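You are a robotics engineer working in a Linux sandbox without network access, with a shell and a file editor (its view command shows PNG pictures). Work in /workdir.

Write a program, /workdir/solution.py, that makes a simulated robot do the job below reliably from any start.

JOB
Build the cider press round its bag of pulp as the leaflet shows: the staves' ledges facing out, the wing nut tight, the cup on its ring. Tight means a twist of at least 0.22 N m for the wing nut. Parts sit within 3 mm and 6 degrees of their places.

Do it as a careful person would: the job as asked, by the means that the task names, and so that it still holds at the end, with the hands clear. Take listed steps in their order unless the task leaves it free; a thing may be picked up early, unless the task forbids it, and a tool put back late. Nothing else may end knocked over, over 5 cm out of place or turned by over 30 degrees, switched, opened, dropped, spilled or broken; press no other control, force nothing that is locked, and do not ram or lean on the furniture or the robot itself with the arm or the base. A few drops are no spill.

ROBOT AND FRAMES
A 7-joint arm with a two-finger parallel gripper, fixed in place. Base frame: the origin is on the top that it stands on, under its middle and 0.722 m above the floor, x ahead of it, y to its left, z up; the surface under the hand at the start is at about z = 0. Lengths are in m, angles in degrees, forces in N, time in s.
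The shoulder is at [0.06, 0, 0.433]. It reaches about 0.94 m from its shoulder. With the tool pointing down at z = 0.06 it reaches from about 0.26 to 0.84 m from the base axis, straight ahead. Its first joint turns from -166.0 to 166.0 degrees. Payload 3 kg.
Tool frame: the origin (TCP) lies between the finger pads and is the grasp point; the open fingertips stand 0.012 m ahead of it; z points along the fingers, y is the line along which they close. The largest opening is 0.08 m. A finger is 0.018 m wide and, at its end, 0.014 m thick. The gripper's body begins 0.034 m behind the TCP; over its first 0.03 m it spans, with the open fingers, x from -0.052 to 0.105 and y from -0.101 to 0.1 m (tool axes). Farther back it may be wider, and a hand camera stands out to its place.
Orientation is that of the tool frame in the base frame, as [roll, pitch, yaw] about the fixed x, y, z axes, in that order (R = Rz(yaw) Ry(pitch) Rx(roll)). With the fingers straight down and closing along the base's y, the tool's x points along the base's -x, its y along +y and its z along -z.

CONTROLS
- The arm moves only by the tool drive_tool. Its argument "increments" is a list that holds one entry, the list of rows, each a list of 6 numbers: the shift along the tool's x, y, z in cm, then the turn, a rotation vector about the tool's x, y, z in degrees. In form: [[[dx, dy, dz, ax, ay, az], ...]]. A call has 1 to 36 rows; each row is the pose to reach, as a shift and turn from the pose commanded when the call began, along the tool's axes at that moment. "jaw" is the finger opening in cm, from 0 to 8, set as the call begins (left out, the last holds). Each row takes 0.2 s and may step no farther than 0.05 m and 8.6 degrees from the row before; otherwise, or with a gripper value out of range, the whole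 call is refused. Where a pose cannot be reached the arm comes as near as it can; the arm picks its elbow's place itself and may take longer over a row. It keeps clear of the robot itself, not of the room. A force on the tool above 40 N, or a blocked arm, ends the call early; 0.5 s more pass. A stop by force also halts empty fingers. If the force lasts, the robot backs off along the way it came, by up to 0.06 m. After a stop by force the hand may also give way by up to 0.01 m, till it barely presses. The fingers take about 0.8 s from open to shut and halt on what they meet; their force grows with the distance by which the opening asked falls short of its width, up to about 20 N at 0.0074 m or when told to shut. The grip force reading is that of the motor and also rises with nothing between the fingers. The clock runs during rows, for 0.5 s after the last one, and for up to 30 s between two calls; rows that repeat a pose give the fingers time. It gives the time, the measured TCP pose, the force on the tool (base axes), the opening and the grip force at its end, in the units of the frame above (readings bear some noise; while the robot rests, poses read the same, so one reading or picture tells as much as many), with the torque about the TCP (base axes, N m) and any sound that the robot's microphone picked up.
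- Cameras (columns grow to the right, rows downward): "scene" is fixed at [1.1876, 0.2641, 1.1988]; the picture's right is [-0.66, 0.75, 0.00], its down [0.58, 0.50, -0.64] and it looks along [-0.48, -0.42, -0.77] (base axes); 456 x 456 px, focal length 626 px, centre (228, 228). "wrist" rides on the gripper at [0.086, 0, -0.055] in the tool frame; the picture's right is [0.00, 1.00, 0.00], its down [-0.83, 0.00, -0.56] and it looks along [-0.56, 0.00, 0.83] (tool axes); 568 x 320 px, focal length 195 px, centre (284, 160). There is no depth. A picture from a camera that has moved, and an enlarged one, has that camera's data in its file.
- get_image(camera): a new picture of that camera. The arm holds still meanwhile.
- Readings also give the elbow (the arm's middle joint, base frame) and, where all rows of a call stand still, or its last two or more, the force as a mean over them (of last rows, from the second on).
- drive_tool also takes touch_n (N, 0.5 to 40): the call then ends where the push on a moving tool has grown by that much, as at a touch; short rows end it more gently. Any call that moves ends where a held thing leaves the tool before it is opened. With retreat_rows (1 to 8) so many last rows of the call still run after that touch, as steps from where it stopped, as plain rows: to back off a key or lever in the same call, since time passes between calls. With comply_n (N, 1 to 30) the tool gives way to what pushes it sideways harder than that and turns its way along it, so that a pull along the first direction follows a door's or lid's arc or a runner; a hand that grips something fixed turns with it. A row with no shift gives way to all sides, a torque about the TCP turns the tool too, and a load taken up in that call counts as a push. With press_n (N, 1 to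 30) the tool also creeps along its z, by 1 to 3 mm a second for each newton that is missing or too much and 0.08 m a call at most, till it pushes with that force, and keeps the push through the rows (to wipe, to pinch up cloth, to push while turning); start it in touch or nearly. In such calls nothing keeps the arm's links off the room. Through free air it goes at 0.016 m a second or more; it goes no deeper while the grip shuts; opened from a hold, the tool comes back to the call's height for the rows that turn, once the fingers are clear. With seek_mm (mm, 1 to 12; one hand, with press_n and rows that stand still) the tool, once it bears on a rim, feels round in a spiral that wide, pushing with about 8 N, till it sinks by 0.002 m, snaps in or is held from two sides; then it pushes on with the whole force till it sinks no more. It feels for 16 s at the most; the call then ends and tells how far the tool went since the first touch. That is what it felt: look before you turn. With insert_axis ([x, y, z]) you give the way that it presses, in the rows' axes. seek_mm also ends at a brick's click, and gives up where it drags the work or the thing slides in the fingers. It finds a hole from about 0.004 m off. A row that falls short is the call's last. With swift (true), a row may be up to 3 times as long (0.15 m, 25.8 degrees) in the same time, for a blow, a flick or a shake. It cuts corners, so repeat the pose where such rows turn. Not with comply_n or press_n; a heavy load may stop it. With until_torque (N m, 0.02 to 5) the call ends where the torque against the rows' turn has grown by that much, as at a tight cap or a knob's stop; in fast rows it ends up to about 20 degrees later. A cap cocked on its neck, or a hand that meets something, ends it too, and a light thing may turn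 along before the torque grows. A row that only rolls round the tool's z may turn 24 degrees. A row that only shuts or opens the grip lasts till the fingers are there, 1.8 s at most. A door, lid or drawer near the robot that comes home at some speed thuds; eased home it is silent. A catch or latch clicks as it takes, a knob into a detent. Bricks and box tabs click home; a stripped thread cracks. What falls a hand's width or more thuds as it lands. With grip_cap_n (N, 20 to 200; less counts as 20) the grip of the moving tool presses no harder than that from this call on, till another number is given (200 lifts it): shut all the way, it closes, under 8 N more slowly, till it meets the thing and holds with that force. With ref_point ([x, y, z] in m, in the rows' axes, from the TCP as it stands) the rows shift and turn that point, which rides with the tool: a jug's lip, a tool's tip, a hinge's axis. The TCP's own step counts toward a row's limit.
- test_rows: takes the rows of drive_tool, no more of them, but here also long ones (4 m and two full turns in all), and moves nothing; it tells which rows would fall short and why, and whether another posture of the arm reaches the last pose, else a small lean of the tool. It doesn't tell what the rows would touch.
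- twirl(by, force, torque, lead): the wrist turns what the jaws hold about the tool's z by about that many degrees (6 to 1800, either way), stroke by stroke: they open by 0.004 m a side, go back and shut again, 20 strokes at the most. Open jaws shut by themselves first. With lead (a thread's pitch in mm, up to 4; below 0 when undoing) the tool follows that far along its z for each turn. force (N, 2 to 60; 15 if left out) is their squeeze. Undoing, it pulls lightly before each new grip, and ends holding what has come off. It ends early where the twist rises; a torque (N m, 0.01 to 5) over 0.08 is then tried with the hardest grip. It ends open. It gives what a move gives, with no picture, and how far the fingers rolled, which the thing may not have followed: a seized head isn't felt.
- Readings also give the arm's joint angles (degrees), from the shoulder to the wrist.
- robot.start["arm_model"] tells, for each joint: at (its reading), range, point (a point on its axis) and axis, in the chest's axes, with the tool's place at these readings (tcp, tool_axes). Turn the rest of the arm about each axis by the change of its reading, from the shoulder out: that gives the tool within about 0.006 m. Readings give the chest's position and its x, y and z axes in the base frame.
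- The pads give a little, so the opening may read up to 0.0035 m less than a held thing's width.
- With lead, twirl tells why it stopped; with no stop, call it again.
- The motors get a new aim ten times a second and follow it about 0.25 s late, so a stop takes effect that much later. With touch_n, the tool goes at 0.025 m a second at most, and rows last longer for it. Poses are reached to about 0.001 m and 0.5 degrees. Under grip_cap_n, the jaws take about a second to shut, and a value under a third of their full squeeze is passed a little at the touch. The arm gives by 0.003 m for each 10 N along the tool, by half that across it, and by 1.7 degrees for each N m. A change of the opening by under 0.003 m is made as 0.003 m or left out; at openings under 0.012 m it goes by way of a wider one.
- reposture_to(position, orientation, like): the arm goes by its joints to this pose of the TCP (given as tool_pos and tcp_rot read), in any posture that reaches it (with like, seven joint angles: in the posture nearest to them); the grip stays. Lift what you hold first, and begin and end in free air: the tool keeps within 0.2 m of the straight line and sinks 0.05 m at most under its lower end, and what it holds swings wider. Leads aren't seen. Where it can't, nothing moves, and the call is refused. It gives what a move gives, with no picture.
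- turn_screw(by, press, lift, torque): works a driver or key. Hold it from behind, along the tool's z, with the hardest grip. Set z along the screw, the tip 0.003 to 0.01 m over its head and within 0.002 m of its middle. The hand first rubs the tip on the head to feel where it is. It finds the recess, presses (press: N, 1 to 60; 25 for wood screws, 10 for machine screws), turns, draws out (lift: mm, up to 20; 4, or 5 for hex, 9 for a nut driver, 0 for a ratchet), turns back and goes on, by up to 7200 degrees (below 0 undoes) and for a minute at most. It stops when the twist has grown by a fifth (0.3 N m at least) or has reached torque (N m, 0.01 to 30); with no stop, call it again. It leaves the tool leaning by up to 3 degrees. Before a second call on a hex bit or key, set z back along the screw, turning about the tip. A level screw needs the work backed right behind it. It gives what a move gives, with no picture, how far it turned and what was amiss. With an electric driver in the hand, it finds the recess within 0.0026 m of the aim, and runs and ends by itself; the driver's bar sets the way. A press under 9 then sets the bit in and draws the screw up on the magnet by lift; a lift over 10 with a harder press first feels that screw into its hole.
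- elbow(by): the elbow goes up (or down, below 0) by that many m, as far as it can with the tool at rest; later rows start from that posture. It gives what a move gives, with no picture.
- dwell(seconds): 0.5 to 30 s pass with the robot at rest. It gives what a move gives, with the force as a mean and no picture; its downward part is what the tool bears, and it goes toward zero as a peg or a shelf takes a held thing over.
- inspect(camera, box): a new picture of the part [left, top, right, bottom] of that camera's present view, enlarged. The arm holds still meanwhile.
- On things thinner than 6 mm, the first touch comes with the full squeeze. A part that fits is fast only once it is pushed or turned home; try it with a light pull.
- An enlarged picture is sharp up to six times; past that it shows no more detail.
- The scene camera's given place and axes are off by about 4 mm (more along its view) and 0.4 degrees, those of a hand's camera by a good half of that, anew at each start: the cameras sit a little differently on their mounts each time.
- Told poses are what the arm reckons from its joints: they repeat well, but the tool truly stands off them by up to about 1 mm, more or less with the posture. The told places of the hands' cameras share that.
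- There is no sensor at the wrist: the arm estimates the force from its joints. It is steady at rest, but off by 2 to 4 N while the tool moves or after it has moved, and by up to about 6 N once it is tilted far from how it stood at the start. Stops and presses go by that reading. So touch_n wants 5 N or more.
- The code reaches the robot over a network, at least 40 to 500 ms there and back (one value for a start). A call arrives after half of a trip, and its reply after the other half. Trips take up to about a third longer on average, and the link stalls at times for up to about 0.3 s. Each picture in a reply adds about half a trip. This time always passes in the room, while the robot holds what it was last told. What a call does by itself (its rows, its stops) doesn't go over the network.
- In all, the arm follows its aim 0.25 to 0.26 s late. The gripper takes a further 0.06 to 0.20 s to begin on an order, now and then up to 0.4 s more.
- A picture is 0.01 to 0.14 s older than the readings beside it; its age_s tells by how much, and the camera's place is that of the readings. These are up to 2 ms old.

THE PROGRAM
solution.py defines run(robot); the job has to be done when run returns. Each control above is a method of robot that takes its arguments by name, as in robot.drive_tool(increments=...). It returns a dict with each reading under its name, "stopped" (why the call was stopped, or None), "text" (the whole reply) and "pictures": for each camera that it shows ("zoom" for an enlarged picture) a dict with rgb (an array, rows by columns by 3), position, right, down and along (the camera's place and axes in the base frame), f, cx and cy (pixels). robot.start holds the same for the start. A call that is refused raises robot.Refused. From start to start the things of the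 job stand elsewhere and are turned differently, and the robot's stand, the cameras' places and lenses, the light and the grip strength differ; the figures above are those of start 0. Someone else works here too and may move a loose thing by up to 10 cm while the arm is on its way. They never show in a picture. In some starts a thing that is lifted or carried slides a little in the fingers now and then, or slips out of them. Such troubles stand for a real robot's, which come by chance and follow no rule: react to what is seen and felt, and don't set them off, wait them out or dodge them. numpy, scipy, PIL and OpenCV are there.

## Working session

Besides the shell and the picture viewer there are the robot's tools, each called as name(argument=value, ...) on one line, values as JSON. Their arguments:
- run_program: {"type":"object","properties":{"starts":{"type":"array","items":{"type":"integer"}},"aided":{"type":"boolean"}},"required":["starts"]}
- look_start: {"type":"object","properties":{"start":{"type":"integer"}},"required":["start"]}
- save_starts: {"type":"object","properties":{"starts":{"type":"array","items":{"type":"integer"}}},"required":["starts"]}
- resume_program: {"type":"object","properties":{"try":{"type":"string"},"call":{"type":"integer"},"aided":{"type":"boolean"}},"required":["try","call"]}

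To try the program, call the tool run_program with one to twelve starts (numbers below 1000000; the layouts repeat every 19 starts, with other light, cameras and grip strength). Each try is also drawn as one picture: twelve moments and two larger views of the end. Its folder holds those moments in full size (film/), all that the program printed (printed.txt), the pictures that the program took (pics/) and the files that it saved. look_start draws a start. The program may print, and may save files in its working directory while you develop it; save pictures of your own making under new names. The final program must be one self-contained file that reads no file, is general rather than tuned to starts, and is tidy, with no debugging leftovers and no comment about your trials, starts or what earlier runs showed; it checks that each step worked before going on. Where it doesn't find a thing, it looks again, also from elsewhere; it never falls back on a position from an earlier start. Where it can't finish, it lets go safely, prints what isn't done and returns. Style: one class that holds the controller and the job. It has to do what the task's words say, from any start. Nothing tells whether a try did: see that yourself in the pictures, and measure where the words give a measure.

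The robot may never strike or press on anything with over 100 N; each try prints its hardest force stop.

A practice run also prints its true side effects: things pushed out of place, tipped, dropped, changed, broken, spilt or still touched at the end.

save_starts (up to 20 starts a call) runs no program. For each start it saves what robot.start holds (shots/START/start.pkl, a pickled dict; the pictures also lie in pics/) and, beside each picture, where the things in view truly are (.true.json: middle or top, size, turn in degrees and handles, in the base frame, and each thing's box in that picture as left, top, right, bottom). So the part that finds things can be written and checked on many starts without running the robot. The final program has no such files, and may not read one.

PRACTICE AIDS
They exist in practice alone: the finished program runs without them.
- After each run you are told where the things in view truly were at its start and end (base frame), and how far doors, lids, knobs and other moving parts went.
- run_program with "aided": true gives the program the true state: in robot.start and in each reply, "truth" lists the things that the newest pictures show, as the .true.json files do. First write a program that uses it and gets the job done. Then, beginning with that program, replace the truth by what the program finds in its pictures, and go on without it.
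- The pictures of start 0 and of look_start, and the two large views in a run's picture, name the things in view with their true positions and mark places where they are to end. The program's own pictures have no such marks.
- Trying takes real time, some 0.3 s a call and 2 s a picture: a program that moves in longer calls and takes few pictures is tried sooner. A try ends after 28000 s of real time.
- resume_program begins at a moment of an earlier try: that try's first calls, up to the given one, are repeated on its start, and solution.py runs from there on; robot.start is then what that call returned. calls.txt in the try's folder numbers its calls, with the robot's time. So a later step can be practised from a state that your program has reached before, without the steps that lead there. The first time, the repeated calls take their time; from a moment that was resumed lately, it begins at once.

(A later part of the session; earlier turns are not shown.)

```bash
cd /workdir; export OMP_NUM_THREADS=1 OPENBLAS_NUM_THREADS=1; for f in runs/0{43,47,50,53}_start*/log.txt; do grep -A1 'STOP.*limit' $f | grep -v '^--' | sed -e 's/(the readings.*measured one//' | cut -c1-120 | sed "s|^|${f:5:12} |"; done | head -12; (timeout 400 python3 -u dev/t_stack2.py 054_start169 299.5 375.5 -90 1030 > /tmp/a169.txt &  timeout 400 python3 -u dev/t_stack2.py 054_start177 300 422.5 -90.6 1060 > /tmp/a177.txt; wait); cut -c1-170 /tmp/a169.txt | tail -22; echo; cut -c1-170 /tmp/a177.txt | tail -22
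```

```text
043_start123   STOP 848.4 stopped in row 9: the force on the tool passed its limit at 40 N  0.0501 [ 0.6 -0.1  1.7]
043_start123   dragged stopped in row 9: the force on the tool passed its limit at 40 N  [ 0.6 -0.1  1.7]
047_start135   STOP 1502.4 stopped in row 3: the force on the tool passed its limit at 40 N  0.0596 [0.9 0.1 0.7]
047_start135 Setback: the hand did not get where it was to go: stopped in row 3: the force on the tool passed its limit at 40 N .
047_start141   STOP 1508.1 stopped in row 1: the force on the tool passed its limit at 40 N  0.0284 [ 1.6 -0.2  2. ]
047_start141     wound False [ 1.8 -0.6  1.4] [-0.11  0.16 -0.31] 99.8 0.0288
047_start142   STOP 884.6 stopped in row 3: the force on the tool passed its limit at 40 N  0.05 [-1.4 -0.2  0.5]
047_start142   dragged stopped in row 3: the force on the tool passed its limit at 40 N  [-1.4 -0.2  0.5]
053_start164   STOP 1266.0 stopped in row 26: the force on the tool passed its limit at 45 N  0.0749 [-1.1 -1.1  0.1]
053_start164   dragged stopped in row 26: the force on the tool passed its limit at 45 N  [-1.1 -1.1  0.1]
1036 1923.9 297.5 376.4 -89.4 ho   1.1   1.2 y 0.0(0.8) | ha  29.0   1.6 y-0.4(0.6) | ha -30.2   1.4 y-0.9(0.6) | bl   0.2  18.3 y 0.2(0.6) | bl  -0.5 -18.6 y 0.0(0.7)
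1037 1926.4 296.7 376.6 -89.7 ho   1.2   0.7 y-0.1(0.8) | ha  28.7   1.8 y-0.3(0.6) | ha -29.9   1.6 y-0.9(0.5) | bl   0.2  17.9 y 0.6(0.6) | bl  -0.3 -18.9 y 0.5(0.7)
1046 1939.3 297.8 376.7 -89.4 ho   1.2   1.1 y-0.2(0.8) | ha  28.8   1.7 y-0.5(0.6) | ha -30.0  -0.5 y 2.2(0.5) | bl   0.4  18.2 y 0.2(0.6) | bl  -0.4 -19.0 y 0.2(0.7)
1047 1943.1 297.2 376.7 -89.8 ho   0.9   1.3 y 0.1(0.8) | ha  28.5   2.0 y-0.9(0.5) | ha -29.6   0.0 y 3.8(0.5) | bl  -0.1  18.7 y 0.4(0.6) | bl  -0.5 -18.6 y 0.4(0.7)
1057 1957.5 297.6 376.6 -89.4 ho   1.1   1.0 y-0.2(0.8) | ha  29.0   1.6 y-0.4(0.5) | ha -29.9   1.7 y-0.7(0.5) | bl   0.3  18.1 y 0.2(0.5) | bl  -0.3 -19.4 y 0.6(0.7)
1058 1957.8 297.3 376.7 -89.2 ho   1.1   1.5 y-0.6(0.8) | ha  28.4   3.4 y 0.9(0.6) | ha -29.8   1.7 y 0.9(0.5) | bl   0.2  18.9 y-0.3(0.6) | bl  -0.7 -18.2 y 0.5(0.7)
1067 1971.1 297.8 376.6 -89.4 ho   1.1   1.1 y-0.1(0.8) | ha  28.8   1.7 y-0.6(0.6) | ha -30.3  -0.5 y 1.8(0.5) | bl   0.3  18.1 y 0.1(0.6) | bl  -0.5 -19.1 y 0.3(0.7)
1068 1971.3 297.2 376.8 -89.2 ho   1.1   1.4 y-0.7(0.8) | ha  28.1   2.4 y-1.3(0.6) | ha -29.5   0.6 y 3.1(0.5) | bl   0.3  18.8 y-0.4(0.6) | bl  -0.4 -18.6 y 0.3(0.7)
1077 1985.0 297.8 376.6 -89.4 ho   1.2   1.2 y-0.4(0.8) | ha  28.4   1.8 y-1.5(0.5) | ha -29.8   0.5 y 1.1(0.5) | bl   0.3  18.2 y-0.0(0.6) | bl  -0.3 -19.2 y 0.8(0.7)
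1078 1987.3 297.7 376.8 -89.2 ho   1.2   1.7 y-0.6(0.8) | ha  28.6   2.6 y-1.2(0.5) | ha -29.3   1.8 y 1.4(0.5) | bl   0.3  19.2 y-0.0(0.6) | bl   0.0 -17.7 y 1.0(0.6)
1087 2001.2 297.8 376.5 -89.4 ho   1.2   1.2 y-0.5(0.8) | ha  28.8   1.9 y-1.1(0.5) | ha -30.3   1.3 y-1.2(0.6) | bl   0.3  18.2 y 0.2(0.6) | bl  -0.3 -19.1 y 1.3(0.7)
1088 2002.4 297.5 376.7 -89.1 ho   1.1   1.7 y-0.8(0.8) | ha  28.5   2.5 y-1.8(0.5) | ha -29.5   2.1 y 0.5(0.5) | bl   0.2  19.1 y 0.1(0.6) | bl  -0.1 -17.6 y 1.1(0.6)
1097 None 297.6 376.6 -89.4 ho   1.2   1.2 y-0.1(0.7) | ha  28.5   2.0 y-1.1(0.6) | ha -29.7   1.3 y-1.0(0.7) | bl   0.2  17.9 y 0.4(0.6) | bl   0.1 -18.4 y 1.4(0.7)
1098 None 297.2 376.6 -89.4 ho   1.4   0.6 y-0.4(0.7) | ha  28.9   2.1 y-0.5(0.6) | ha -28.9   1.5 y 0.0(0.7) | bl   0.3  17.8 y 0.4(0.6) | bl   0.2 -18.6 y 2.0(0.7)
1108 None 297.7 376.7 -89.4 ho   1.2   1.2 y-0.8(0.7) | ha  28.8   2.1 y-0.6(0.7) | ha -29.5   1.4 y-0.5(0.7) | bl   0.1  18.1 y 0.4(0.8) | bl  -0.2 -18.1 y 2.5(0.5)
1118 None 297.7 376.6 -89.4 ho   1.1   1.3 y-0.7(0.8) | ha  29.0   2.2 y-0.5(0.7) | ha -29.8   1.8 y-0.9(0.6) | bl   0.1  18.4 y 0.5(0.8) | bl  -0.3 -19.4 y 2.1(0.5)
1128 None 297.9 376.7 -89.3 ho   1.1   1.2 y 0.2(0.7) | ha  28.8   3.1 y 0.8(0.7) | ha -29.6   1.6 y-0.8(0.7) | bl  -0.0  19.0 y 1.9(0.7) | bl   0.6 -18.1 y 3.9(0.5)
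1152 None 297.5 376.0 -89.4 ho   0.7  -0.1 y-0.9(0.8) | ha  30.7   4.4 y 3.7(0.6) | ha -30.3   0.2 y-0.9(0.6) | bl  -1.2  17.5 y 4.8(0.8) | bl   2.1 -20.4 y 6.6(0.4)
1154 None 299.2 373.4 -89.4 ho   0.7  -0.0 y-0.2(0.8) | ha  31.0   4.3 y 2.1(0.5) | ha -28.0   0.6 y 1.0(0.7) | bl  -0.8  18.7 y 4.4(0.6) | bl   3.5 -18.3 y 4.7(0.7)
1156 None 300.7 374.6 -89.6 ho   0.9  -0.4 y 0.8(0.8) | ha  30.4   3.6 y 4.0(0.7) | ha -29.1   1.4 y 1.7(0.6) | bl  -0.9  20.0 y 5.1(0.6) | bl   2.4 -17.9 y 4.0(0.8)
1159 None 299.1 376.5 -89.5 ho   1.4   0.0 y-0.1(0.8) | ha  31.8   3.9 y 3.6(0.6) | ha -31.7   2.4 y-0.3(0.4) | bl  -1.3  19.2 y 4.1(0.7) | bl   1.8 -17.8 y 5.8(0.7)

1060 1860.3 299.0 422.7 -90.6 ho   1.3   0.6 y 0.2(0.8) | ha  29.5   1.5 y 0.5(0.6) | ha -29.0   0.4 y 1.4(0.6) | bl  -0.7  19.3 y 0.1(0.6) | bl   0.7 -17.9 y 0.3(0.7)
1061 1862.1 298.8 422.8 -90.6 ho   1.4   0.2 y 0.1(0.8) | ha  29.5   1.4 y 0.9(0.6) | ha -30.1   0.1 y 0.2(0.6) | bl  -0.7  18.7 y 0.1(0.6) | bl   0.8 -18.4 y 0.3(0.6)
1070 1872.5 299.3 422.6 -90.6 ho   1.2   0.7 y 0.2(0.8) | ha  29.8   2.0 y 0.9(0.5) | ha -29.2   0.7 y 1.0(0.6) | bl  -0.9  19.4 y 0.2(0.7) | bl   0.3 -17.9 y 1.0(0.7)
1071 1873.7 299.0 423.1 -90.8 ho   1.5  -0.0 y 0.2(0.8) | ha  29.7   1.5 y 1.2(0.6) | ha -29.8  -0.3 y 0.8(0.6) | bl  -0.8  18.2 y 0.1(0.6) | bl   0.7 -18.9 y 1.3(0.7)
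1080 1883.4 298.9 422.7 -90.6 ho   1.4   0.5 y 0.2(0.8) | ha  29.4   4.2 y 5.4(0.5) | ha -30.0   0.6 y 0.3(0.7) | bl  -0.5  19.2 y 0.1(0.6) | bl   0.7 -17.7 y 1.3(0.7)
1081 1885.3 299.0 421.1 -90.4 ho  -1.7  -0.9 y-0.1(0.8) | ha  29.3   7.4 y 4.6(0.5) | ha -31.3  -0.6 y 1.6(0.6) | bl  -3.7  18.0 y-0.1(0.6) | bl  -2.7 -18.3 y 0.9(0.7)
1090 1895.6 298.8 422.6 -90.5 ho   1.1   0.5 y 0.1(0.8) | ha  29.2   4.1 y 5.2(0.5) | ha -30.7   0.4 y-0.0(0.6) | bl  -1.0  19.2 y 0.4(0.6) | bl   0.3 -17.6 y 1.4(0.6)
1091 1898.1 298.4 422.6 -90.7 ho  -0.5  -0.6 y 0.3(0.8) | ha  27.7   0.4 y 0.4(0.5) | ha -31.9  -0.9 y 1.3(0.7) | bl  -3.2  17.8 y 0.5(0.7) | bl  -1.7 -19.2 y 1.5(0.6)
1101 1914.0 298.9 422.7 -90.5 ho   1.3   0.5 y 0.2(0.8) | ha  31.8   1.8 y 3.7(0.6) | ha -30.3   0.4 y 0.4(0.7) | bl  -0.9  19.4 y 0.9(0.8) | bl  -3.6 -22.0 y 2.4(0.4)
1111 1925.4 299.3 422.6 -90.6 ho   1.3   0.8 y 0.3(0.8) | ha  30.0   2.4 y 1.1(0.7) | ha -30.5   0.8 y 0.4(0.6) | bl  -0.6  20.0 y 0.9(0.8) | bl   0.5 -17.6 y 2.3(0.5)
1121 1939.9 299.0 422.9 -90.5 ho   1.5   0.4 y 0.3(0.7) | ha  30.0   2.0 y 0.9(0.7) | ha -30.9   0.5 y-0.1(0.6) | bl  -0.3  19.7 y 0.8(0.6) | bl   0.8 -17.4 y 1.9(0.7)
1131 None 299.2 422.8 -90.6 ho   1.4   0.6 y 0.3(0.8) | ha  30.0   2.2 y 0.9(0.7) | ha -31.7  -0.1 y-1.0(0.4) | bl  -0.3  20.1 y 0.9(0.7) | bl   0.9 -16.9 y 1.8(0.7)
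1141 None 298.9 422.6 -90.6 ho   1.3   0.7 y 0.2(0.8) | ha  29.9   2.2 y 0.8(0.5) | ha -30.6   0.8 y 0.6(0.7) | bl  -0.4  20.2 y 1.0(0.6) | bl   0.9 -17.1 y 1.9(0.7)
1142 None 298.7 422.8 -90.6 ho   1.5  -0.2 y 0.4(0.8) | ha  32.3   6.8 y 3.6(0.5) | ha -29.9  -0.3 y 2.0(0.6) | bl  -0.3  18.8 y 0.8(0.5) | bl   1.0 -18.3 y 1.8(0.7)
1151 None 299.0 422.5 -90.5 ho   1.1   0.8 y 0.3(0.7) | ha  29.5   4.1 y 0.6(0.6) | ha -29.6   1.3 y 1.4(0.7) | bl  -0.6  20.4 y 0.9(0.8) | bl   3.5 -19.4 y 1.0(0.4)
1152 None 299.3 421.2 -90.3 ho   0.2   0.2 y-0.2(0.7) | ha  30.3   3.9 y 2.0(0.5) | ha -30.1   0.6 y 1.3(0.6) | bl  -1.1  19.9 y 0.6(0.8) | bl   1.4 -18.2 y-1.5(0.4)
1161 None 299.2 422.6 -90.5 ho   1.4   0.7 y 0.1(0.8) | ha  30.0   2.2 y 0.4(0.8) | ha -30.4   1.2 y 0.2(0.7) | bl  -0.3  20.2 y 0.8(0.8) | bl   1.0 -15.9 y 0.8(0.5)
1172 None 299.0 422.9 -90.6 ho   0.9   0.9 y-0.1(0.7) | ha  31.6   4.5 y 3.7(0.6) | ha -31.1   1.4 y-0.1(0.6) | bl  -0.7  20.6 y 1.2(0.7) | bl   1.0 -16.4 y 2.7(0.6)
1194 None 298.2 422.6 -90.6 ho   0.9   0.7 y-0.5(0.7) | ha  30.8   2.4 y 0.1(0.7) | ha -30.2   0.2 y 0.2(0.6) | bl  -0.9  20.1 y 2.3(0.7) | bl   0.7 -15.3 y 3.8(0.6)
1196 None 299.5 421.2 -90.7 ho   0.6   0.0 y-0.0(0.7) | ha  31.3   2.8 y-1.9(0.6) | ha -29.1   1.1 y-1.2(0.5) | bl   0.4  19.0 y 0.1(0.6) | bl   1.6 -16.8 y 2.7(0.7)
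1198 None 301.0 422.9 -90.6 ho   1.2   0.2 y 0.5(0.6) | ha  31.9   3.4 y-1.8(0.7) | ha -29.0   2.8 y 1.4(0.7) | bl  -1.1  18.3 y-1.8(0.5) | bl   1.1 -16.3 y 1.6(0.8)
1200 None 298.8 423.0 -90.5 ho   1.7   0.7 y-0.6(0.8) | ha  30.4   3.2 y 0.3(0.6) | ha -30.0   1.4 y 0.8(0.7) | bl   0.7  20.4 y 0.9(0.8) | bl   1.2 -16.4 y 1.9(0.7)
```

```bash
cd /workdir; cat > tools/creep.py <<'EOF'
import glob,re,numpy as np,os
num=lambda s:[float(x) for x in re.findall(r'-?\d+\.?\d*(?:e-?\d+)?',s)]
def cen(v,name):
    y=np.radians(v[5]); return np.array(v[:2])+(29.3*np.array([np.cos(y),np.sin(y)]) if name=='h' else 0)
for f in sorted(glob.glob('/workdir/runs/0[45]*_start*/log.txt')):
    L=open(f).read().split('\n')
    st=[l for l in L if re.match(r'stand \[[-\d .]+\]\[',l)]
    F=[l for l in L if l.startswith('  final half') or l.startswith('  final block')]
    if not st or len(F)!=4: continue
    cur=None; seat={}
    for l in L:
        if l.startswith('== '): cur=l.split()[2]
        if l.startswith('  in seat') and cur in('half','block'):
            v=num(l)[:6]; k=('h',abs(v[5])<90) if v[2]<160 else ('b',v[1]>0); seat[k]=v
    out={}
    for l in F:
        v=num(l)[:6]; k=('h',abs(v[5])<90) if 'half' in l else ('b',v[1]>0)
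        if k in seat: out[k]=(*(cen(v,k[0])-cen(seat[k],k[0])),(v[5]-seat[k][5]+90)%180-90)
    g=[num(l)[2] for l in L if l.startswith('  gripped')]; nn=sum(l.startswith('    nudged') for l in L)
    s=num(st[0]); print(f[14:26].replace('start',''),'yaw%5.0f'%s[5],'g%3.0f n%2d'%(np.median(g),nn),' | '.join('%4.1f %4.1f %4.1f'%out.get(k,(9,9,9)) for k in(('h',True),('h',False),('b',True),('b',False))))
EOF
python3 tools/creep.py | sort -k3,3n -t'w' | sort -t'w' -k2,2n
```

```text
047_140 yaw -153 g 20 n 9  0.6  1.0 -0.1 | -0.3 -0.6 -0.3 |  0.2 -0.4  0.6 |  0.3  0.3  0.2
053_159 yaw -153 g 23 n 9  0.2  0.9  0.0 |  0.1 -0.3 -0.3 | -0.1 -0.3  0.1 |  0.2 -0.1  0.2
043_125 yaw -136 g 26 n 4  0.6  0.6  0.8 |  0.1  0.2  0.5 |  0.4  0.7  0.1 |  0.4  0.4 -0.1
047_144 yaw -136 g 28 n 8  0.7  0.8 -0.3 |  0.2 -0.3 -0.2 |  0.1 -0.7  0.4 |  0.1 -0.3  0.5
053_163 yaw -136 g 39 n 9  0.7  0.7  0.0 | -0.0  0.0  0.1 |  0.4  0.3  0.2 |  0.4  0.4  0.3
043_132 yaw -135 g 37 n15 -0.1  0.9  0.0 | -0.3 -0.6  0.1 |  0.0 -0.5 -0.1 |  0.1  0.4  0.3
050_151 yaw -135 g 34 n11  0.0 -0.2  0.2 |  0.4 -0.3 -0.1 |  0.2  0.3  0.0 |  0.1  0.1 -0.3
043_123 yaw -134 g 24 n 9  0.8 -0.3 -0.3 |  0.0  1.3  0.3 | -0.1 -0.6  0.3 | -0.2  0.4  0.3
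043_128 yaw -134 g 24 n 8  0.0  0.0  0.0 | -0.3  0.3 -0.3 | -0.2  0.3  0.2 | -0.3 -0.4 -0.1
047_142 yaw -134 g 43 n10 -0.2 -0.3 -0.1 |  0.1  1.1  0.0 | -1.0  0.7  0.3 | -0.1  0.2  0.2
050_147 yaw -134 g 32 n 3 -0.5 -0.2  0.0 |  0.4 -0.0  0.6 | -0.5  0.5  0.4 | -0.3  0.1  0.5
053_161 yaw -134 g 22 n 5  1.2  0.5 -0.2 |  0.2  0.5 -0.7 |  0.3 -0.2 -0.2 |  0.2  0.0 -0.2
053_166 yaw -134 g 23 n10  0.2 -0.2  0.0 |  0.1  0.0 -0.4 |  0.4 -0.5  0.1 | -0.1 -0.5  0.0
043_130 yaw  -91 g 20 n 9  0.2 -0.0 -0.2 |  0.6 -0.5  0.2 | -0.6 -0.5 -0.1 | -0.5  0.0  0.1
047_134 yaw  -91 g 45 n 4  0.5  0.8  0.7 |  0.6 -0.3  0.8 | -0.6 -0.4  0.2 | -0.3 -0.3 -0.5
047_139 yaw  -91 g 34 n 8 -0.1  0.4 -0.4 |  0.2 -0.1  0.0 | -0.4 -0.2  0.3 | -0.2  0.5  0.2
050_149 yaw  -91 g 33 n10  0.1  0.2  0.1 |  0.6 -0.7  0.5 | -0.3 -0.4 -0.1 |  1.0  0.6  0.4
050_153 yaw  -91 g 36 n 9 -0.2 -1.9 -2.3 |  0.6  0.2  0.4 |  0.5  0.5  0.1 |  0.1  0.6  0.4
053_158 yaw  -91 g 22 n 8  0.3 -0.3  0.0 |  0.4  0.1 -0.2 | -0.3  0.2  0.2 | -0.6  1.1  0.1
053_168 yaw  -91 g 29 n10 -0.1  0.4  0.1 |  0.6 -0.9  0.2 | -0.3 -0.4  0.1 |  0.1  0.0  0.3
043_126 yaw  -90 g 30 n 9  0.5 -0.4 -0.1 |  0.5 -0.5  0.4 | -0.2 -0.2  0.0 | -0.1  0.1  0.2
043_129 yaw  -90 g 27 n10 -0.1  0.4  0.2 |  0.0 -0.4  0.0 | -0.6  0.0  0.0 | -0.2  0.3  0.2
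043_131 yaw  -90 g 27 n 9  0.7  1.4  0.9 |  0.3  1.0  0.5 | -0.7  1.5  0.6 | -0.1  1.1  0.7
047_141 yaw  -90 g 20 n 4 -0.1  0.1 -0.4 |  0.0 -0.6  0.6 | -0.4  0.2  0.0 | -0.1  1.9 -0.2
050_145 yaw  -90 g 31 n 9  0.0  0.6 -0.1 | -0.2  1.0  0.0 | -0.5  0.0  0.7 |  0.1  1.1  1.1
050_148 yaw  -90 g 40 n 5  0.1 -0.6 -0.2 | -0.3 -0.2 -0.2 |  0.0 -1.2 -0.1 |  0.1  0.2  0.1
050_150 yaw  -90 g 21 n14  0.1 -0.5  0.4 |  0.5 -0.9  0.7 |  0.0 -0.3 -0.5 |  0.0  0.6  0.1
053_160 yaw  -90 g 42 n16 -0.3  1.3  0.6 | -0.4  5.1 -1.9 |  0.8  2.3 -3.1 | -0.3  3.2 -2.0
053_164 yaw  -90 g 39 n 9  2.9  4.0  3.0 | -0.1 -0.6  0.4 | -1.4  1.0  4.7 |  1.9  1.0  5.8
053_167 yaw  -90 g 31 n10  0.2  1.0  0.1 |  0.7  0.6  0.2 |  0.1  0.4  0.3 |  0.6  0.6  0.2
043_124 yaw  -89 g 30 n10  0.6 -0.1 -0.1 |  0.3 -0.2  0.0 | -0.2 -0.1  0.5 | -0.2  0.3 -0.1
053_162 yaw  -89 g 37 n10  0.4  0.5  0.0 |  1.0 -0.4  0.0 | -0.3  0.3 -0.3 |  0.1  1.3  1.1
053_165 yaw   -1 g 39 n 9  1.2 -0.6  0.0 | -0.2 -1.0 -0.2 |  0.0 -0.8  0.1 |  0.2 -0.9 -0.3
043_118 yaw  104 g 43 n 5 -0.2 -1.8 -0.4 | -0.1 -1.7  0.1 | -0.4 -1.5  0.7 |  0.1 -2.0  0.2
047_137 yaw  105 g 39 n 5  0.2  0.0 -0.5 |  0.1  0.1  0.1 | -0.7 -0.3  0.7 | -0.2 -0.2  0.6
050_156 yaw  105 g 22 n 5  0.0 -0.8  0.0 | -0.4  0.3 -0.8 | -0.8  0.1  0.4 |  0.2  0.0  1.4
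043_117 yaw  145 g 34 n15  0.7  0.3  0.4 | -0.9 -0.3  0.4 | -0.6  0.1  0.4 |  0.0  0.3  0.2
050_155 yaw  145 g 44 n 5  0.1 -0.4  0.2 | -0.4 -0.4  0.3 | -0.1 -1.1  0.6 |  0.1 -0.5  0.2
047_135 yaw  159 g 40 n11  0.2  0.3  0.1 | -0.7 -0.3 -0.3 | -0.3 -0.7 -0.1 | -0.3 -0.4  0.0
050_154 yaw  159 g 26 n10  0.1  0.2  0.0 | -0.4 -1.1  1.5 | -1.0 -0.3  0.4 | -0.4 -0.5  0.4
047_133 yaw  179 g 41 n 9  0.6 -0.3 -0.3 |  0.1  0.3 -0.2 |  0.2 -0.1  0.5 |  0.2  0.3  0.0
050_152 yaw  179 g 32 n 9 -0.2 -0.7 -0.1 | -0.2 -0.3 -0.2 | -0.2 -0.9 -0.1 |  0.1 -0.8  0.1
047_138 yaw  180 g 44 n 9  0.1  1.2  0.0 |  0.3  0.1  0.9 | -0.6 -0.4 -0.2 |  0.1  1.1  0.3
053_157 yaw  180 g 40 n10  0.3  0.0  0.0 |  0.4 -0.7  0.0 |  0.1 -0.1  0.4 |  0.8 -0.1  0.1
```

```bash
cd /workdir; export OMP_NUM_THREADS=1 OPENBLAS_NUM_THREADS=1; cat > dev/t_stack3.py <<'EOF'
"""t_stack3.py run ox oy yaw first last : stand and hoop in the run's own pictures"""
import sys; sys.path.insert(0,'/workdir/dev')
from devlib import *
G=load(*ALL); globals().update(G)
rng=np.random.default_rng(0)
R=glob.glob('/workdir/runs/%s*'%sys.argv[1])[0]; ox,oy,yaw,first,last=map(float,sys.argv[2:7])
st=pose([ox*MM,oy*MM,.009])@turn(Z,yaw); rel=next(s for s in LEAFLET if s.name=='hoop').pose; prev=0
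for f in sorted(glob.glob(R+'/pics/*_zoom.json'),key=lambda f:int(os.path.basename(f).split('_')[0])):
    n=int(os.path.basename(f).split('_')[0])
    if not first<=n<=last or n<prev+8: continue
    d=json.load(open(f)); d['rgb']=cv2.imread(f[:-4]+'png')[...,::-1]; v=make_view(d,np.eye(4)); v.tool=v.told@inverse(CAMERA); v.blockers=[Record(shape=finger_shape(50),pose=v.tool)]
    if in_frame(v,carry(st,TRAY)).mean()<.6 or v.pose[2,3]<.15: continue
    P=[make_thing(s.name,st@s.pose) for s in LEAFLET[:9]]
    s=refit(make_thing('stand',st),[v],P,leeway(4,2,.3,1),rng)
    if s.support<.55: continue
    prev=n; st=s.pose; P=[make_thing(s.name,st@s.pose) for s in LEAFLET[:8]]; t=refit(make_thing('hoop',st@rel),[v],P+[s],leeway(2,1,.5,2),rng); p=inverse(st)@t.pose
    print(n,'%.1f %.1f %.1f'%(*(st[:2,3]*1000),bearing(st[:3,0])),'hoop %.1f %.1f %.1f (%.1f)'%(*(p[:3,3]*1000),t.support),'tool',(v.tool[:3,3]*1000).round())
EOF
timeout 500 python3 -u dev/t_stack3.py 054_start175 479 131 104 480 1300 | cut -c1-120 | head -60
```

```text
524 478.9 128.8 104.3 hoop -0.7 -0.5 148.7 (0.6) tool [452. 153. 247.]
532 479.0 129.6 104.4 hoop -0.8 -0.4 149.1 (0.7) tool [453. 150. 216.]
543 478.9 129.2 104.3 hoop -0.3 0.5 149.2 (0.8) tool [433. 145. 242.]
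553 478.7 129.5 104.3 hoop -0.9 0.4 148.9 (0.8) tool [433. 145. 245.]
595 479.0 129.1 104.3 hoop -0.1 -4.1 149.1 (0.8) tool [532. 284. 370.]
703 479.2 130.3 104.3 hoop -0.4 -3.7 149.1 (0.8) tool [539. 118. 283.]
735 479.3 129.2 104.1 hoop -0.8 -2.6 148.7 (0.8) tool [464.  98. 256.]
744 480.4 129.5 104.7 hoop -0.7 -3.1 147.7 (0.6) tool [465. 100. 209.]
835 479.4 129.4 104.5 hoop -1.0 -3.7 149.3 (0.8) tool [529.  18. 273.]
843 478.6 128.6 104.3 hoop -1.7 -3.5 149.8 (0.7) tool [480. 129. 265.]
853 478.7 128.2 104.3 hoop -1.9 -3.5 149.7 (0.7) tool [479. 130. 265.]
878 480.5 128.5 104.4 hoop -1.7 -3.8 147.8 (0.6) tool [480. 129. 277.]
887 480.2 128.8 104.4 hoop -0.9 -3.8 148.7 (0.5) tool [479. 130. 251.]
912 478.2 131.0 104.4 hoop 0.1 -3.6 148.5 (0.7) tool [393. 241. 123.]
949 478.9 128.5 104.5 hoop -1.3 -3.8 148.7 (0.8) tool [480. 130. 289.]
963 480.8 128.6 104.1 hoop -0.6 -4.0 148.7 (0.8) tool [479. 129. 345.]
976 478.9 128.6 103.9 hoop -1.3 -3.0 149.5 (0.7) tool [479. 129. 273.]
986 479.1 128.2 104.0 hoop -1.8 -3.3 149.5 (0.6) tool [480. 129. 272.]
998 479.3 128.0 103.9 hoop -1.8 -3.1 149.8 (0.6) tool [480. 130. 271.]
1008 479.3 127.9 104.0 hoop -1.9 -3.0 149.9 (0.6) tool [480. 129. 270.]
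1018 479.3 127.9 103.9 hoop -1.8 -3.1 149.6 (0.7) tool [480. 130. 270.]
1029 479.2 128.3 104.2 hoop -1.9 -2.9 149.8 (0.6) tool [480. 129. 268.]
1039 479.3 128.3 103.9 hoop -1.7 -2.9 149.7 (0.6) tool [480. 129. 268.]
1049 479.4 128.1 103.9 hoop -1.9 -3.1 149.8 (0.7) tool [480. 129. 267.]
1059 479.5 128.1 104.0 hoop -1.9 -2.9 149.8 (0.6) tool [480. 130. 267.]
1069 479.5 128.1 104.1 hoop -2.0 -3.0 150.1 (0.6) tool [480. 129. 267.]
1080 479.6 127.9 104.1 hoop -1.9 -3.0 149.6 (0.6) tool [481. 129. 265.]
1090 479.3 127.9 104.1 hoop -1.9 -3.0 149.8 (0.6) tool [481. 129. 266.]
1100 479.4 128.0 103.9 hoop -2.0 -2.9 149.7 (0.6) tool [480. 128. 265.]
1110 479.6 128.0 103.8 hoop -1.8 -3.0 149.8 (0.6) tool [479. 130. 265.]
1120 479.5 128.1 103.9 hoop -2.0 -2.9 149.9 (0.6) tool [480. 129. 265.]
1130 479.5 128.1 103.9 hoop -2.0 -2.9 149.8 (0.7) tool [481. 130. 266.]
1140 478.9 128.1 104.0 hoop -2.0 -2.8 149.3 (0.6) tool [481. 130. 264.]
1150 479.7 128.0 103.8 hoop -1.9 -3.1 149.7 (0.6) tool [480. 129. 265.]
1161 480.5 127.3 102.4 hoop -1.9 -2.9 149.9 (0.6) tool [480. 129. 264.]
1193 482.0 127.5 102.5 hoop -1.6 -3.0 149.6 (0.7) tool [591.  72. 272.]
```

```bash
cd /workdir; grep -n 'def plan_slide' -A22 dev/p7_plan.py; grep -n 'BESIDE_RING' dev/p4b_grips.py; grep -n 'def cup_grips\|"cup"' dev/p4b_grips.py
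```

```text
175:    def plan_slide(self, at, clutter):
176-        """The best grip and way to slide the cup from that pose on the board onto its ring."""
177-        home, slides, self.caution = pose((self.stand.pose @ LEAFLET[-1].pose - at)[:3, 3]) @ at, [], 1.0
178-        for grip in grips_for("cup"):
179-            if grip.final and (len(slides) < 20 or grip.cost < slides[0].grip.cost + 1):
180-                above = at @ grip.pose @ shift(z=-0.08) @ inverse(grip.pose)
181-                slide = self.station("cup", [[above, at, home]], grip, clutter, True)
182-                if slide and self.hand_room(at @ grip.pose, slide.opening, clutter, 70) > 0.003:
183-                    slides.append(Record(**vars(slide), grip=grip))
184-        return min(slides, key=lambda slide: slide.cost + slide.grip.cost, default=None)
185-
186-    def plan_tip(self, thing, clutter):
187-        """A move that sets an overturned part down at such a lean that it falls toward upright when let go."""
188-        shape, start, spot = thing.shape, site(thing.pose), self.free_spot(thing, clutter)
189-        leans = () if thing.name == "stave" else range(10, int(angle(thing.pose[:3, 2], Z)) - 20, 5)
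190-        for lean, axis in product(leans, (Y, -Y, X, -X)):
191-            rests = [resting(shape, turn(axis, lean + more)) for more in (-5, 0, 7)]
192-            if np.diff([carry(rest, shape.skin.mean(0))[2] for rest in rests]).min() > 0:
193-                sites = [site(pose(spot + 0.004 * Z) @ turn(Z, yaw) @ rests[1]) for yaw in range(0, 360, 30)]
194-                move = self.best_move(thing.name, start, sites, clutter)
195-                if move:
196-                    move.thing, move.depth = thing, 1
197-                    return move
112:BESIDE_RING = [seat("cup", 0, (117, y, 18.5), 5, [(12, 0, 70), (0, 0, 8)]) for y in (55, -55)]
7:ROUND = ("disc", "cup")
61:    elif name == "cup":
108:    seat("cup", 0, (117, 0, 18.5), 5, *[[far * heading(side) + 70 * Z, near * heading(side) + 3.5 * Z, 3.5 * Z]
112:BESIDE_RING = [seat("cup", 0, (117, y, 18.5), 5, [(12, 0, 70), (0, 0, 8)]) for y in (55, -55)]
```

```bash
cd /workdir; python3 - <<'EOF'
import glob,json,os,cv2,numpy as np
R='/workdir/runs/054_start175/pics/'
fs=[f for f in sorted(glob.glob(R+'*_zoom.json'),key=lambda f:int(os.path.basename(f).split('_')[0])) if 553<=int(os.path.basename(f).split('_')[0])<=606]
print([(os.path.basename(f)[:3],np.round(json.load(open(f))['position'],2).tolist()) for f in fs])
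ims=[cv2.putText(cv2.resize(cv2.imread(f[:-4]+'png'),None,fx=.62,fy=.62),os.path.basename(f)[:3],(4,16),0,.55,(0,255,255),1) for f in fs[-12:]]
while len(ims)%4: ims.append(ims[0]*0)
cv2.imwrite('/workdir/pics/views.png',np.vstack([np.hstack(ims[i:i+4]) for i in range(0,len(ims),4)]))
EOF
grep -n 'wing nut' -A4 dev/p4_shapes.py | head -20; sed -n 40,125p dev/p4b_grips.py; sed -n 1,45p dev/p7_plan.py
```

```text
[('553', [0.49, 0.16, 0.32]), ('554', [0.49, 0.16, 0.32]), ('558', [0.21, -0.03, 0.21]), ('559', [0.21, -0.03, 0.21]), ('561', [0.2, -0.04, 0.17]), ('567', [0.32, -0.07, 0.17]), ('570', [0.48, 0.16, 0.38]), ('572', [0.26, 0.21, 0.38]), ('574', [0.26, -0.19, 0.38]), ('576', [0.48, -0.14, 0.38]), ('582', [0.3, 0.13, 0.18]), ('583', [0.3, 0.13, 0.18]), ('585', [0.3, 0.12, 0.14]), ('590', [0.36, 0.14, 0.17]), ('595', [0.61, 0.27, 0.43]), ('597', [0.3, 0.27, 0.43]), ('599', [0.35, 0.01, 0.46]), ('601', [0.61, -0.03, 0.43])]
49:    "wing nut": nut_shape(),
50-    "ring": make_shape([lathe((28.7, -0.9), (28.7, -0.7), sides=48)], circles=[(0, -0.7, 27.3, 1)], piece=4),
51-    "cup": make_shape([lathe((24, 1.3), (26.1, 33.6)), lathe((26.8, 33.6), (26.8, 36.6))], [lathe((22, 0), (22, 1.3))],
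52-                      circles=[(0, 36.5, 23.1, 1)]),
53-    "pedestal": make_shape([], [box(-200, 147, -122, 222, 58, 100), lathe((100, 0), (100, 58)),
                 *pinches(np.eye(4), 31.8, side, (8.5, 10, 11.5), (72, 78), range(0, 61, 10), range(0, 51)),
                 *pinches(np.eye(4), 31.8, side, (-9.5, -7, 0, 7, 9.5), (70, 50, 25), ALL_ROUND, range(0, 51)),
                 *pinches(np.eye(4), 31.8, side, (-13, -11.5, 11.5, 13), [48], ALL_ROUND),
                 *pinches(shift(-2.4) @ turn(Z, 90), 8.2, [(-15.9, 15.9, 83, 101)], (-8, 0, 8), (97, 101), ALL_ROUND),
                 *pinches(turn(Z, 90), 13, back, (-10, 0, 10), (70, 50, 25), ALL_ROUND)]
    elif name == "hoop":
        grips = [*[grip for yaw in (0, 180) for grip in
                   pinches(turn(Z, yaw), 14, [(68.6, 89.6, 0, 16)], (80, 83), (14, 17), FROM_ABOVE, range(-30, 31))],
                 *[grip for yaw in (30, 60, 90, 120, 150) for side in (0, 180) for grip in
                   pinches(turn(Z, yaw + side) @ shift(67.3) @ turn(Z, 90), 5.0, [(-9, 9, 0, 16)], [0], (14, 17), (-20, 0, 20))]]
    elif name == "half plate":
        rib, across = [(-35.5, 35.5, 11, 28)], shift(26) @ turn(Z, 90)
        grips = [*pinches(across, 14, rib, (-22, -20, 20, 22), (30, 31.5, 33, 34.5), FROM_ABOVE, FROM_ABOVE),
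                 *pinches(across, 14, rib, (-28, 0, 28), (25, 28), FROM_ABOVE),
                 *pinches(shift(26), 71, [(-7, 7, 11, 28)], [0], (27, 30), FROM_ABOVE),
                 *pinches(shift(26), 71, [(-7, 7, 11, 28)], (-13, -11, 8, 11), (21.5, 24), (-90, -80, 70, 80, 90)),
                 *pinches(shift(29.1) @ turn(Z, 90), 44.2, [(-3, 3, 0, 11)], [0], (-4, -1), range(120, 241, 10))]
    elif name == "block":
        grips = pinches(np.eye(4), 20, [(-43, 43, 0, 20)], (-34, -26, -20, 0, 20, 26, 34), (15, 18, 21), FROM_ABOVE, FROM_ABOVE)
    elif name == "disc":
        grips = round_pinches(56, 12, (13.5, 15, 16.5), range(0, 180, 20), range(-40, 41))
    elif name == "cup":
        grips = [*round_pinches(52, 36, (26, 32, 38), range(0, 180, 20), FROM_ABOVE),
                 *pinches(np.eye(4), 50.5, [(-0.5, 0.5, 0, 33)], [0], (10, 20), range(80, 281, 10))]
        for yaw, tilt in product(range(0, 360, 20), range(-25, 26, 5)):
            wall = turn(Z, yaw) @ shift(23.5) @ turn(Z, 90)
            for grip in pinches(wall, 5.6, [(-9, 9, 0, 36)], [tilt / 8], [37], [tilt], [tilt]):
                grips.append(grip)
                grip.cost, grip.clear = grip.cost + 4, True
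    else:
        grips = [*round_pinches(30, 26, [20], [0], [0]), *round_pinches(30, 26, [16], [0]), *round_pinches(30, 26, (16, 20), (-25, 25)),
                 *pinches(turn(Z, 90), 30, [(-0.5, 0.5, 0, 10)], (-7, 0, 7), (-2, 0.5), range(70, 291, 10))]
    middle = SHAPES[name].core.mean(0)
    for grip in grips:
        grip.cost += np.linalg.norm(grip.contact - middle) / 0.05
    return sorted(grips, key=lambda grip: grip.cost)


@lru_cache(maxsize=None)
def lone_part(name):
    return make_clutter([make_thing(name, np.eye(4))])


def clears_part(name, grip):
    """Whether the hand can come into that grip without meeting the part itself."""
    if grip.clear is None:
        hand = hand_shape(round(grip.width / MM) + 5, 60)
        grip.clear = clearance(hand, grip.pose, lone_part(name)) > 0.8 * MM
    return grip.clear


def seat(name, yaw, place, symmetry, *ways, end=0):
    """Where a part belongs in the stand's frame, and the ways to where it is let go as offsets from that place."""
    def at(offset):
        return turn(Z, yaw) @ pose(np.add(place, offset) * MM)

    return Record(name=name, pose=at(0), ways=[[at(offset) for offset in [*way, end]] for way in ways],
                  twins=[turn(Z, a) for a in range(0, 360, symmetry)])


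LEAFLET = [
    *[seat("stave", yaw, (60.7, 0, 65.5), 360, [(3, 0, 112), (0, 0, 22)], [(22, 0, 45), (0, 0, 22)])
      for yaw in (0, 90, 180, 270, 45, 135, 225, 315)],
    seat("hoop", 0, (0, 0, 149.2), 180, [(0, 0, 90), (0, 0, 28)]),
    *[seat("half plate", yaw, (0, 0, 146.3), 360, [(4.8, 0, 60), (0.1, 0, 29)]) for yaw in (0, 180)],
    *[seat("block", yaw, (0, 18, 173.7), 180, [(0, 5, 55), (0, 2.5, 8)], end=(0, 2.5, 0)) for yaw in (0, 180)],
    seat("disc", 0, (0, 0, 194), 20, [(0, 0, 60), (0, 0, 33)]),
    seat("wing nut", 0, (0, 0, 216), 30, [(0, 0, 44), (0, 0, 11)]),
    seat("cup", 0, (117, 0, 18.5), 5, *[[far * heading(side) + 70 * Z, near * heading(side) + 3.5 * Z, 3.5 * Z]
                                        for near, far, sides in ((32, 45, (0, -30, 30)), (34, 60, (-55, 55)), (46, 78, (-77, 77)))
                                        for side in sides]),
]
BESIDE_RING = [seat("cup", 0, (117, y, 18.5), 5, [(12, 0, 70), (0, 0, 8)]) for y in (55, -55)]


def site(at, ways=None, seat=None, stations=None):
    """A pose at which a part lies or is to lie, with what is known of how the hand can serve it there."""
    return Record(pose=at, ways=ways, seat=seat, stations={} if stations is None else stations)


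def squared(at):
    """The attitude, turned by the least that brings one of its axes upright."""
    up = at[:3, np.abs(at[2, :3]).argmax()]
    return pose(axes=Rotation.align_vectors([Z * np.sign(up[2])], [up])[0].as_matrix() @ at[:3, :3])



    # ------------------------------------------------------------ choosing grips

    def station(self, name, ways, grip, clutter, seated):
        """How the hand can serve a part at the end of one of its ways: come or go open, go or come loaded."""
        tool = ways[0][-1] @ grip.pose
        if tool[2, 2] > (-0.3 if self.held else -0.45) or not clears_part(name, grip):
            return None
        least, options = self.caution * (1.3 if seated else 2.5) * MM, []
        for play in (0.002, 0.004) if seated else (0.0035, 0.006, 0.01):
            opening = min(grip.width + 2 * play, 0.08)
            room = self.hand_room(tool, opening, clutter, 70)
            if room < least:
                break
            options.append((0.006 / room + (0.002 if seated else 0.006) / play, opening, room))
        if not options or not len(self.postures(tool)):
            return None
        cost, opening, room = min(options)
        cost += 2 * (1 + tool[2, 2]) + 2 * (seated and name == "stave" and grip.pose[0, 0] < 0)
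        for rank, way in enumerate(ways):
            parts = [twisted(a, twist_between(a, b) * share) for a, b in zip(way, way[1:])
                     for share in np.linspace(0, 0.9, max(4, int(np.linalg.norm((a - b)[:2, 3]) / 0.01)))]
            if any(self.hand_room(at @ grip.pose, grip.width, clutter) < least for at in parts):
                continue
            if name != "cup" and seated or self.lifts_clear(name, parts, way[-1], clutter):
                for back in (0.1, 0.06):
                    joints = self.reach(clutter, tool @ shift(z=-back), tool, *[at @ grip.pose for at in way[-2::-1]])
                    if joints is not None:
                        cost += self.strain(joints).max() + 0.3 * rank + 5 * (0.1 - back)
                        return Record(way=way, opening=opening, room=room, back=back, joints=joints, cost=cost)
        return None

    def reach(self, clutter, *tools):
        """The easiest postures that take the tool through those poses, from the first in free air."""
        shunned = any(np.less(gap(tool, other), (0.02, 12)).all() for tool in tools for other in self.shunned)
        if not shunned and self.air(tools[0][None], clutter)[0] > 0.01 * self.caution - 0.014:
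            joints = self.postures(*tools)
            for row in joints[:len(joints) * 3 // 4 + 1:len(joints) // 16 + 1]:
                if self.arm_room(row, clutter).min() > 0.01 * self.caution:
                    return row
        return None

    def lifts_clear(self, name, poses, rest, clutter):
        least = min(clearance(SHAPES[name], rest, clutter) - MM, 0.004)
        return all(clearance(SHAPES[name], at, clutter) >= least for at in poses)
```

View /workdir/pics/views.png

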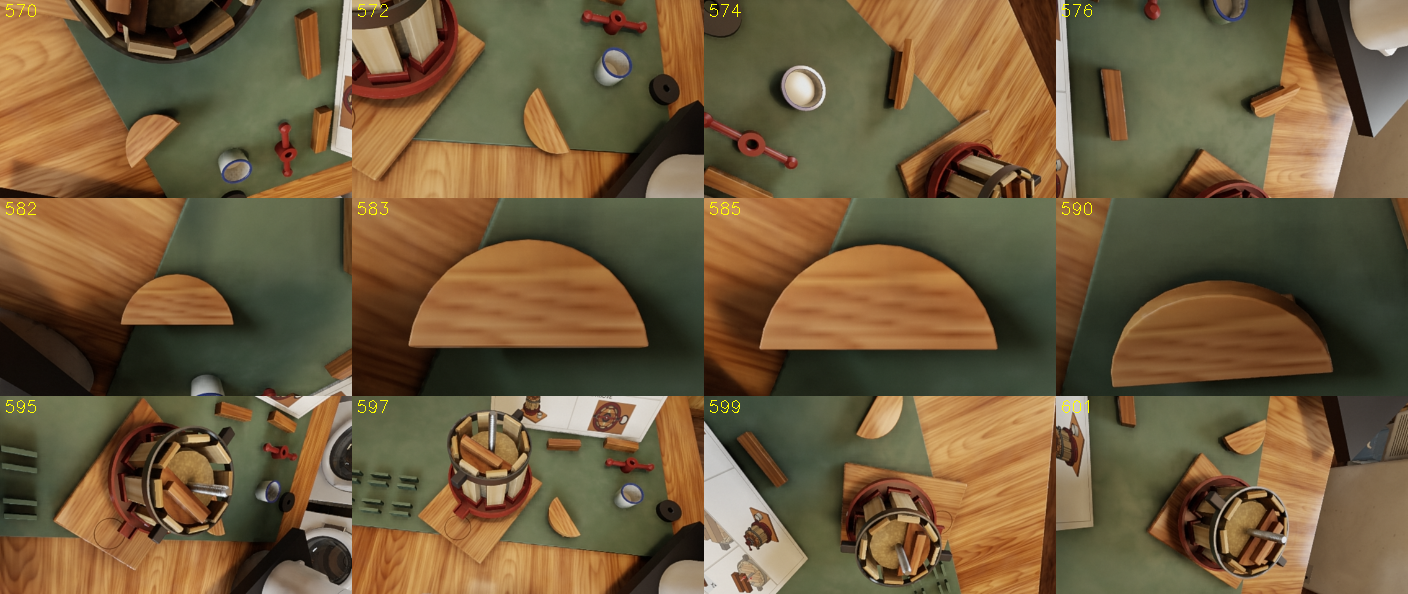

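```bash
cd /workdir; python3 - <<'EOF'
import glob,json,os,numpy as np
R='/workdir/runs/054_start175/'
fs=sorted(glob.glob(R+'pics/*_zoom.json'),key=lambda f:int(os.path.basename(f).split('_')[0]))
L=[l.split() for l in open(R+'calls.txt')]; k=0; out=[]
for l in L:
    p=''
    if l[3]=='inspect': p=os.path.basename(fs[k]).split('_')[0]; k+=1
    out.append((l[1],l[3][:5],p))
i=next(i for i,o in enumerate(out) if o[2]=='561')
print(len(fs),k,'; '.join(' '.join(o) for o in out[i:i+36]))
EOF
grep -n 'def nut_shape' -A12 dev/p4_shapes.py; sed -n 1,36p dev/p4b_grips.py; grep -n 'def make_thing' -A4 dev/*.py | grep p[0-9] | head; grep -n 'def misfit' -A6 dev/p4b_grips.py dev/p5_find.py | cut -d- -f3-; grep -n 'def examine' -A12 dev/p5_find.py;  grep -n 'def grounded' -A10 dev/p5_find.py
```

```text
371 371 775.2 inspe 561; 776.4 drive ; 781.7 drive ; 789.6 drive ; 792.1 drive ; 792.2 inspe 567; 794.3 repos ; 797.6 repos ; 797.6 inspe 570; 801.9 repos ; 802.0 inspe 572; 804.8 repos ; 804.9 inspe 574; 807.3 repos ; 807.4 inspe 576; 835.0 drive ; 837.1 repos ; 840.3 repos ; 841.7 repos ; 841.8 inspe 582; 841.9 inspe 583; 843.4 drive ; 843.5 inspe 585; 844.7 drive ; 850.0 drive ; 857.7 drive ; 859.5 drive ; 859.6 inspe 590; 860.5 drive ; 863.0 repos ; 864.9 repos ; 867.5 repos ; 867.6 inspe 595; 870.0 repos ; 870.1 inspe 597; 872.2 repos 
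33:def nut_shape():
34-    wing = [carry(shift(z=16.5) @ turn(Y, 90), lathe((5.6, 14), (5.6, 48), sides=16)),
35-            carry(shift(54, 0, 16.5), lathe((4.2, -9), (9, -4), (9, 4), (4.2, 9), sides=16))]
36-    return make_shape([lathe((15, 0), (15, 26)), *around(wing, 2)],
37-                      circles=[(0, 26, 6.3, 1), (0, 0, 6.3, -1)], piece=5)
38-
39-
40-SHAPES = {
41-    "mat": mat_shape(),
42-    "stand": stand_shape(),
43-    "stave": stave_shape(),
44-    "hoop": make_shape([*tube(66.1, 68.6, 0, 16, 48), *around([box(68.6, 89.6, -6.8, 6.8, 0, 16)], 2)]),
45-    "half plate": make_shape([lathe((51.2, 0), (51.2, 11), sides=20, start=-82.2, end=82.2),


# ---------------------------------------------------------------- grips and places, in mm

PAD_POINTS = np.array([(x, 0, z) for x in np.arange(-7.5, 8) for z in np.arange(-6, 11.5)])
ALL_ROUND, FROM_ABOVE = range(-180, 180, 10), range(-60, 61, 10)
ROUND = ("disc", "cup")


def pinches(frame, width, faces, xs, zs, tilts, final=()):
    """Grips that close along the frame's y on faces (x0, x1, z0, z1), with the TCP at each x and z.

    The hand leans by the tilt toward the frame's x. Only at the final tilts may it put a part in its seat.
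    """
    grips, faces = [], np.array(faces)[:, None]
    frame = pose(frame[:3, 3] * MM, frame[:3, :3])
    for tilt, roll in product(tilts, (0, 180)):
        axes = turn(Y, tilt) @ turn(X, 180) @ turn(Z, roll)
        for x, z in product(xs, zs):
            pad = (carry(axes, PAD_POINTS) + (x, 0, z))[:, [0, 2]]
            contact = pad[((pad >= faces[..., [0, 2]]) & (pad < faces[..., [1, 3]])).all(2).any(0)]
            firmness = np.linalg.norm(contact.std(0)) if len(contact) > 5 else 0
            if firmness > 2 and len(contact) > 7 * min(np.ptp(faces[0, 0, :2]), 7):
                grips.append(Record(pose=frame @ shift(x * MM, 0, z * MM) @ axes, width=width * MM,
                                    contact=carry(frame, MM * np.insert(contact.mean(0), 1, 0)),
                                    final=tilt in final, clear=None, cost=(7 / firmness) ** 2 / (1 + (width > 45))))
    return grips


def round_pinches(width, height, zs, yaws, final=()):
    return [grip for yaw in yaws for grip in pinches(turn(Z, yaw), width, [(-0.5, 0.5, 0, height)], [0], zs, FROM_ABOVE, final)]


@lru_cache(maxsize=None)
def grips_for(name):
    """All grips on a part, the firmest and best balanced first."""
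dev/p4_shapes.py:64:def make_thing(name, at):
dev/p4_shapes.py-65-    return Record(name=name, shape=SHAPES[name], pose=at, bevel=0.1 * MM, seat=None, lost=at is NOWHERE, last=None, doubt=0.0)
dev/p4_shapes.py-66-
dev/p4_shapes.py-67-
dev/p4_shapes.py-68-def corners_of(thing):
dev/p4b_grips.py:147:def misfit(seat, place, at):
    """Distance and angle by which the seat's part at that pose is off the place; the nut may be anywhere on its thread."""
    off = inverse(place) @ at
    slip = carry(off, SHAPES[seat.name].centre) - SHAPES[seat.name].centre
    distance = np.linalg.norm(slip * ((0.5, 0.5, 0.05) if seat.name == "wing nut" else (1, 1, 0.7)))
    return distance, angle(off[:3, 2], Z) if len(seat.twins) > 2 else min(gap(off, twin)[1] for twin in seat.twins)
204:def examine(guess, views, known, mat, rng, bias=1.0):
205-    """The best fit of a part that was proposed at about that pose; another way round must beat it by the bias."""
206-    best = refit(make_thing(guess.name, guess.pose), views, known, leeway(2.5, 0.7, 0.3, 5), rng)
207-    if on_brink(guess, mat) or best.support < SURE:
208-        tilted = refit(make_thing(guess.name, guess.pose), views, known, leeway(4, 5, 7, 6), rng)
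209-        best = tilted if tilted.support > 1.15 * best.support and sinking(tilted, mat) < 0.002 else best
210-    if best.support > POSSIBLE and best.name == "stave":
211-        fits = [refit(t, views, known, leeway(1.5, 1, 1.5, 3), rng) for t in likenesses(best)]
212-        log_likeness(fits, views)
213-        best = max(fits, key=lambda t: t.support * (bias if t is best else 1))
214-    return grounded(best, mat)
215-
216-
193:def grounded(thing, mat):
194-    """Takes the small errors of tilt and height out of the fit of a part that rests on the ground."""
195-    at = pose(middle_of(thing)) @ squared(thing.pose) @ pose(-thing.shape.centre)
196-    if np.linalg.norm(carry(at, thing.shape.corners) - corners_of(thing), axis=1).max() > 0.002:
197-        at = thing.pose
198-    lift = sinking(make_thing(thing.name, at), mat)
199-    if abs(lift) < 0.003 and thing.name != "stand":
200-        thing.pose = shift(z=lift) @ at
201-    return thing
202-
203-
```

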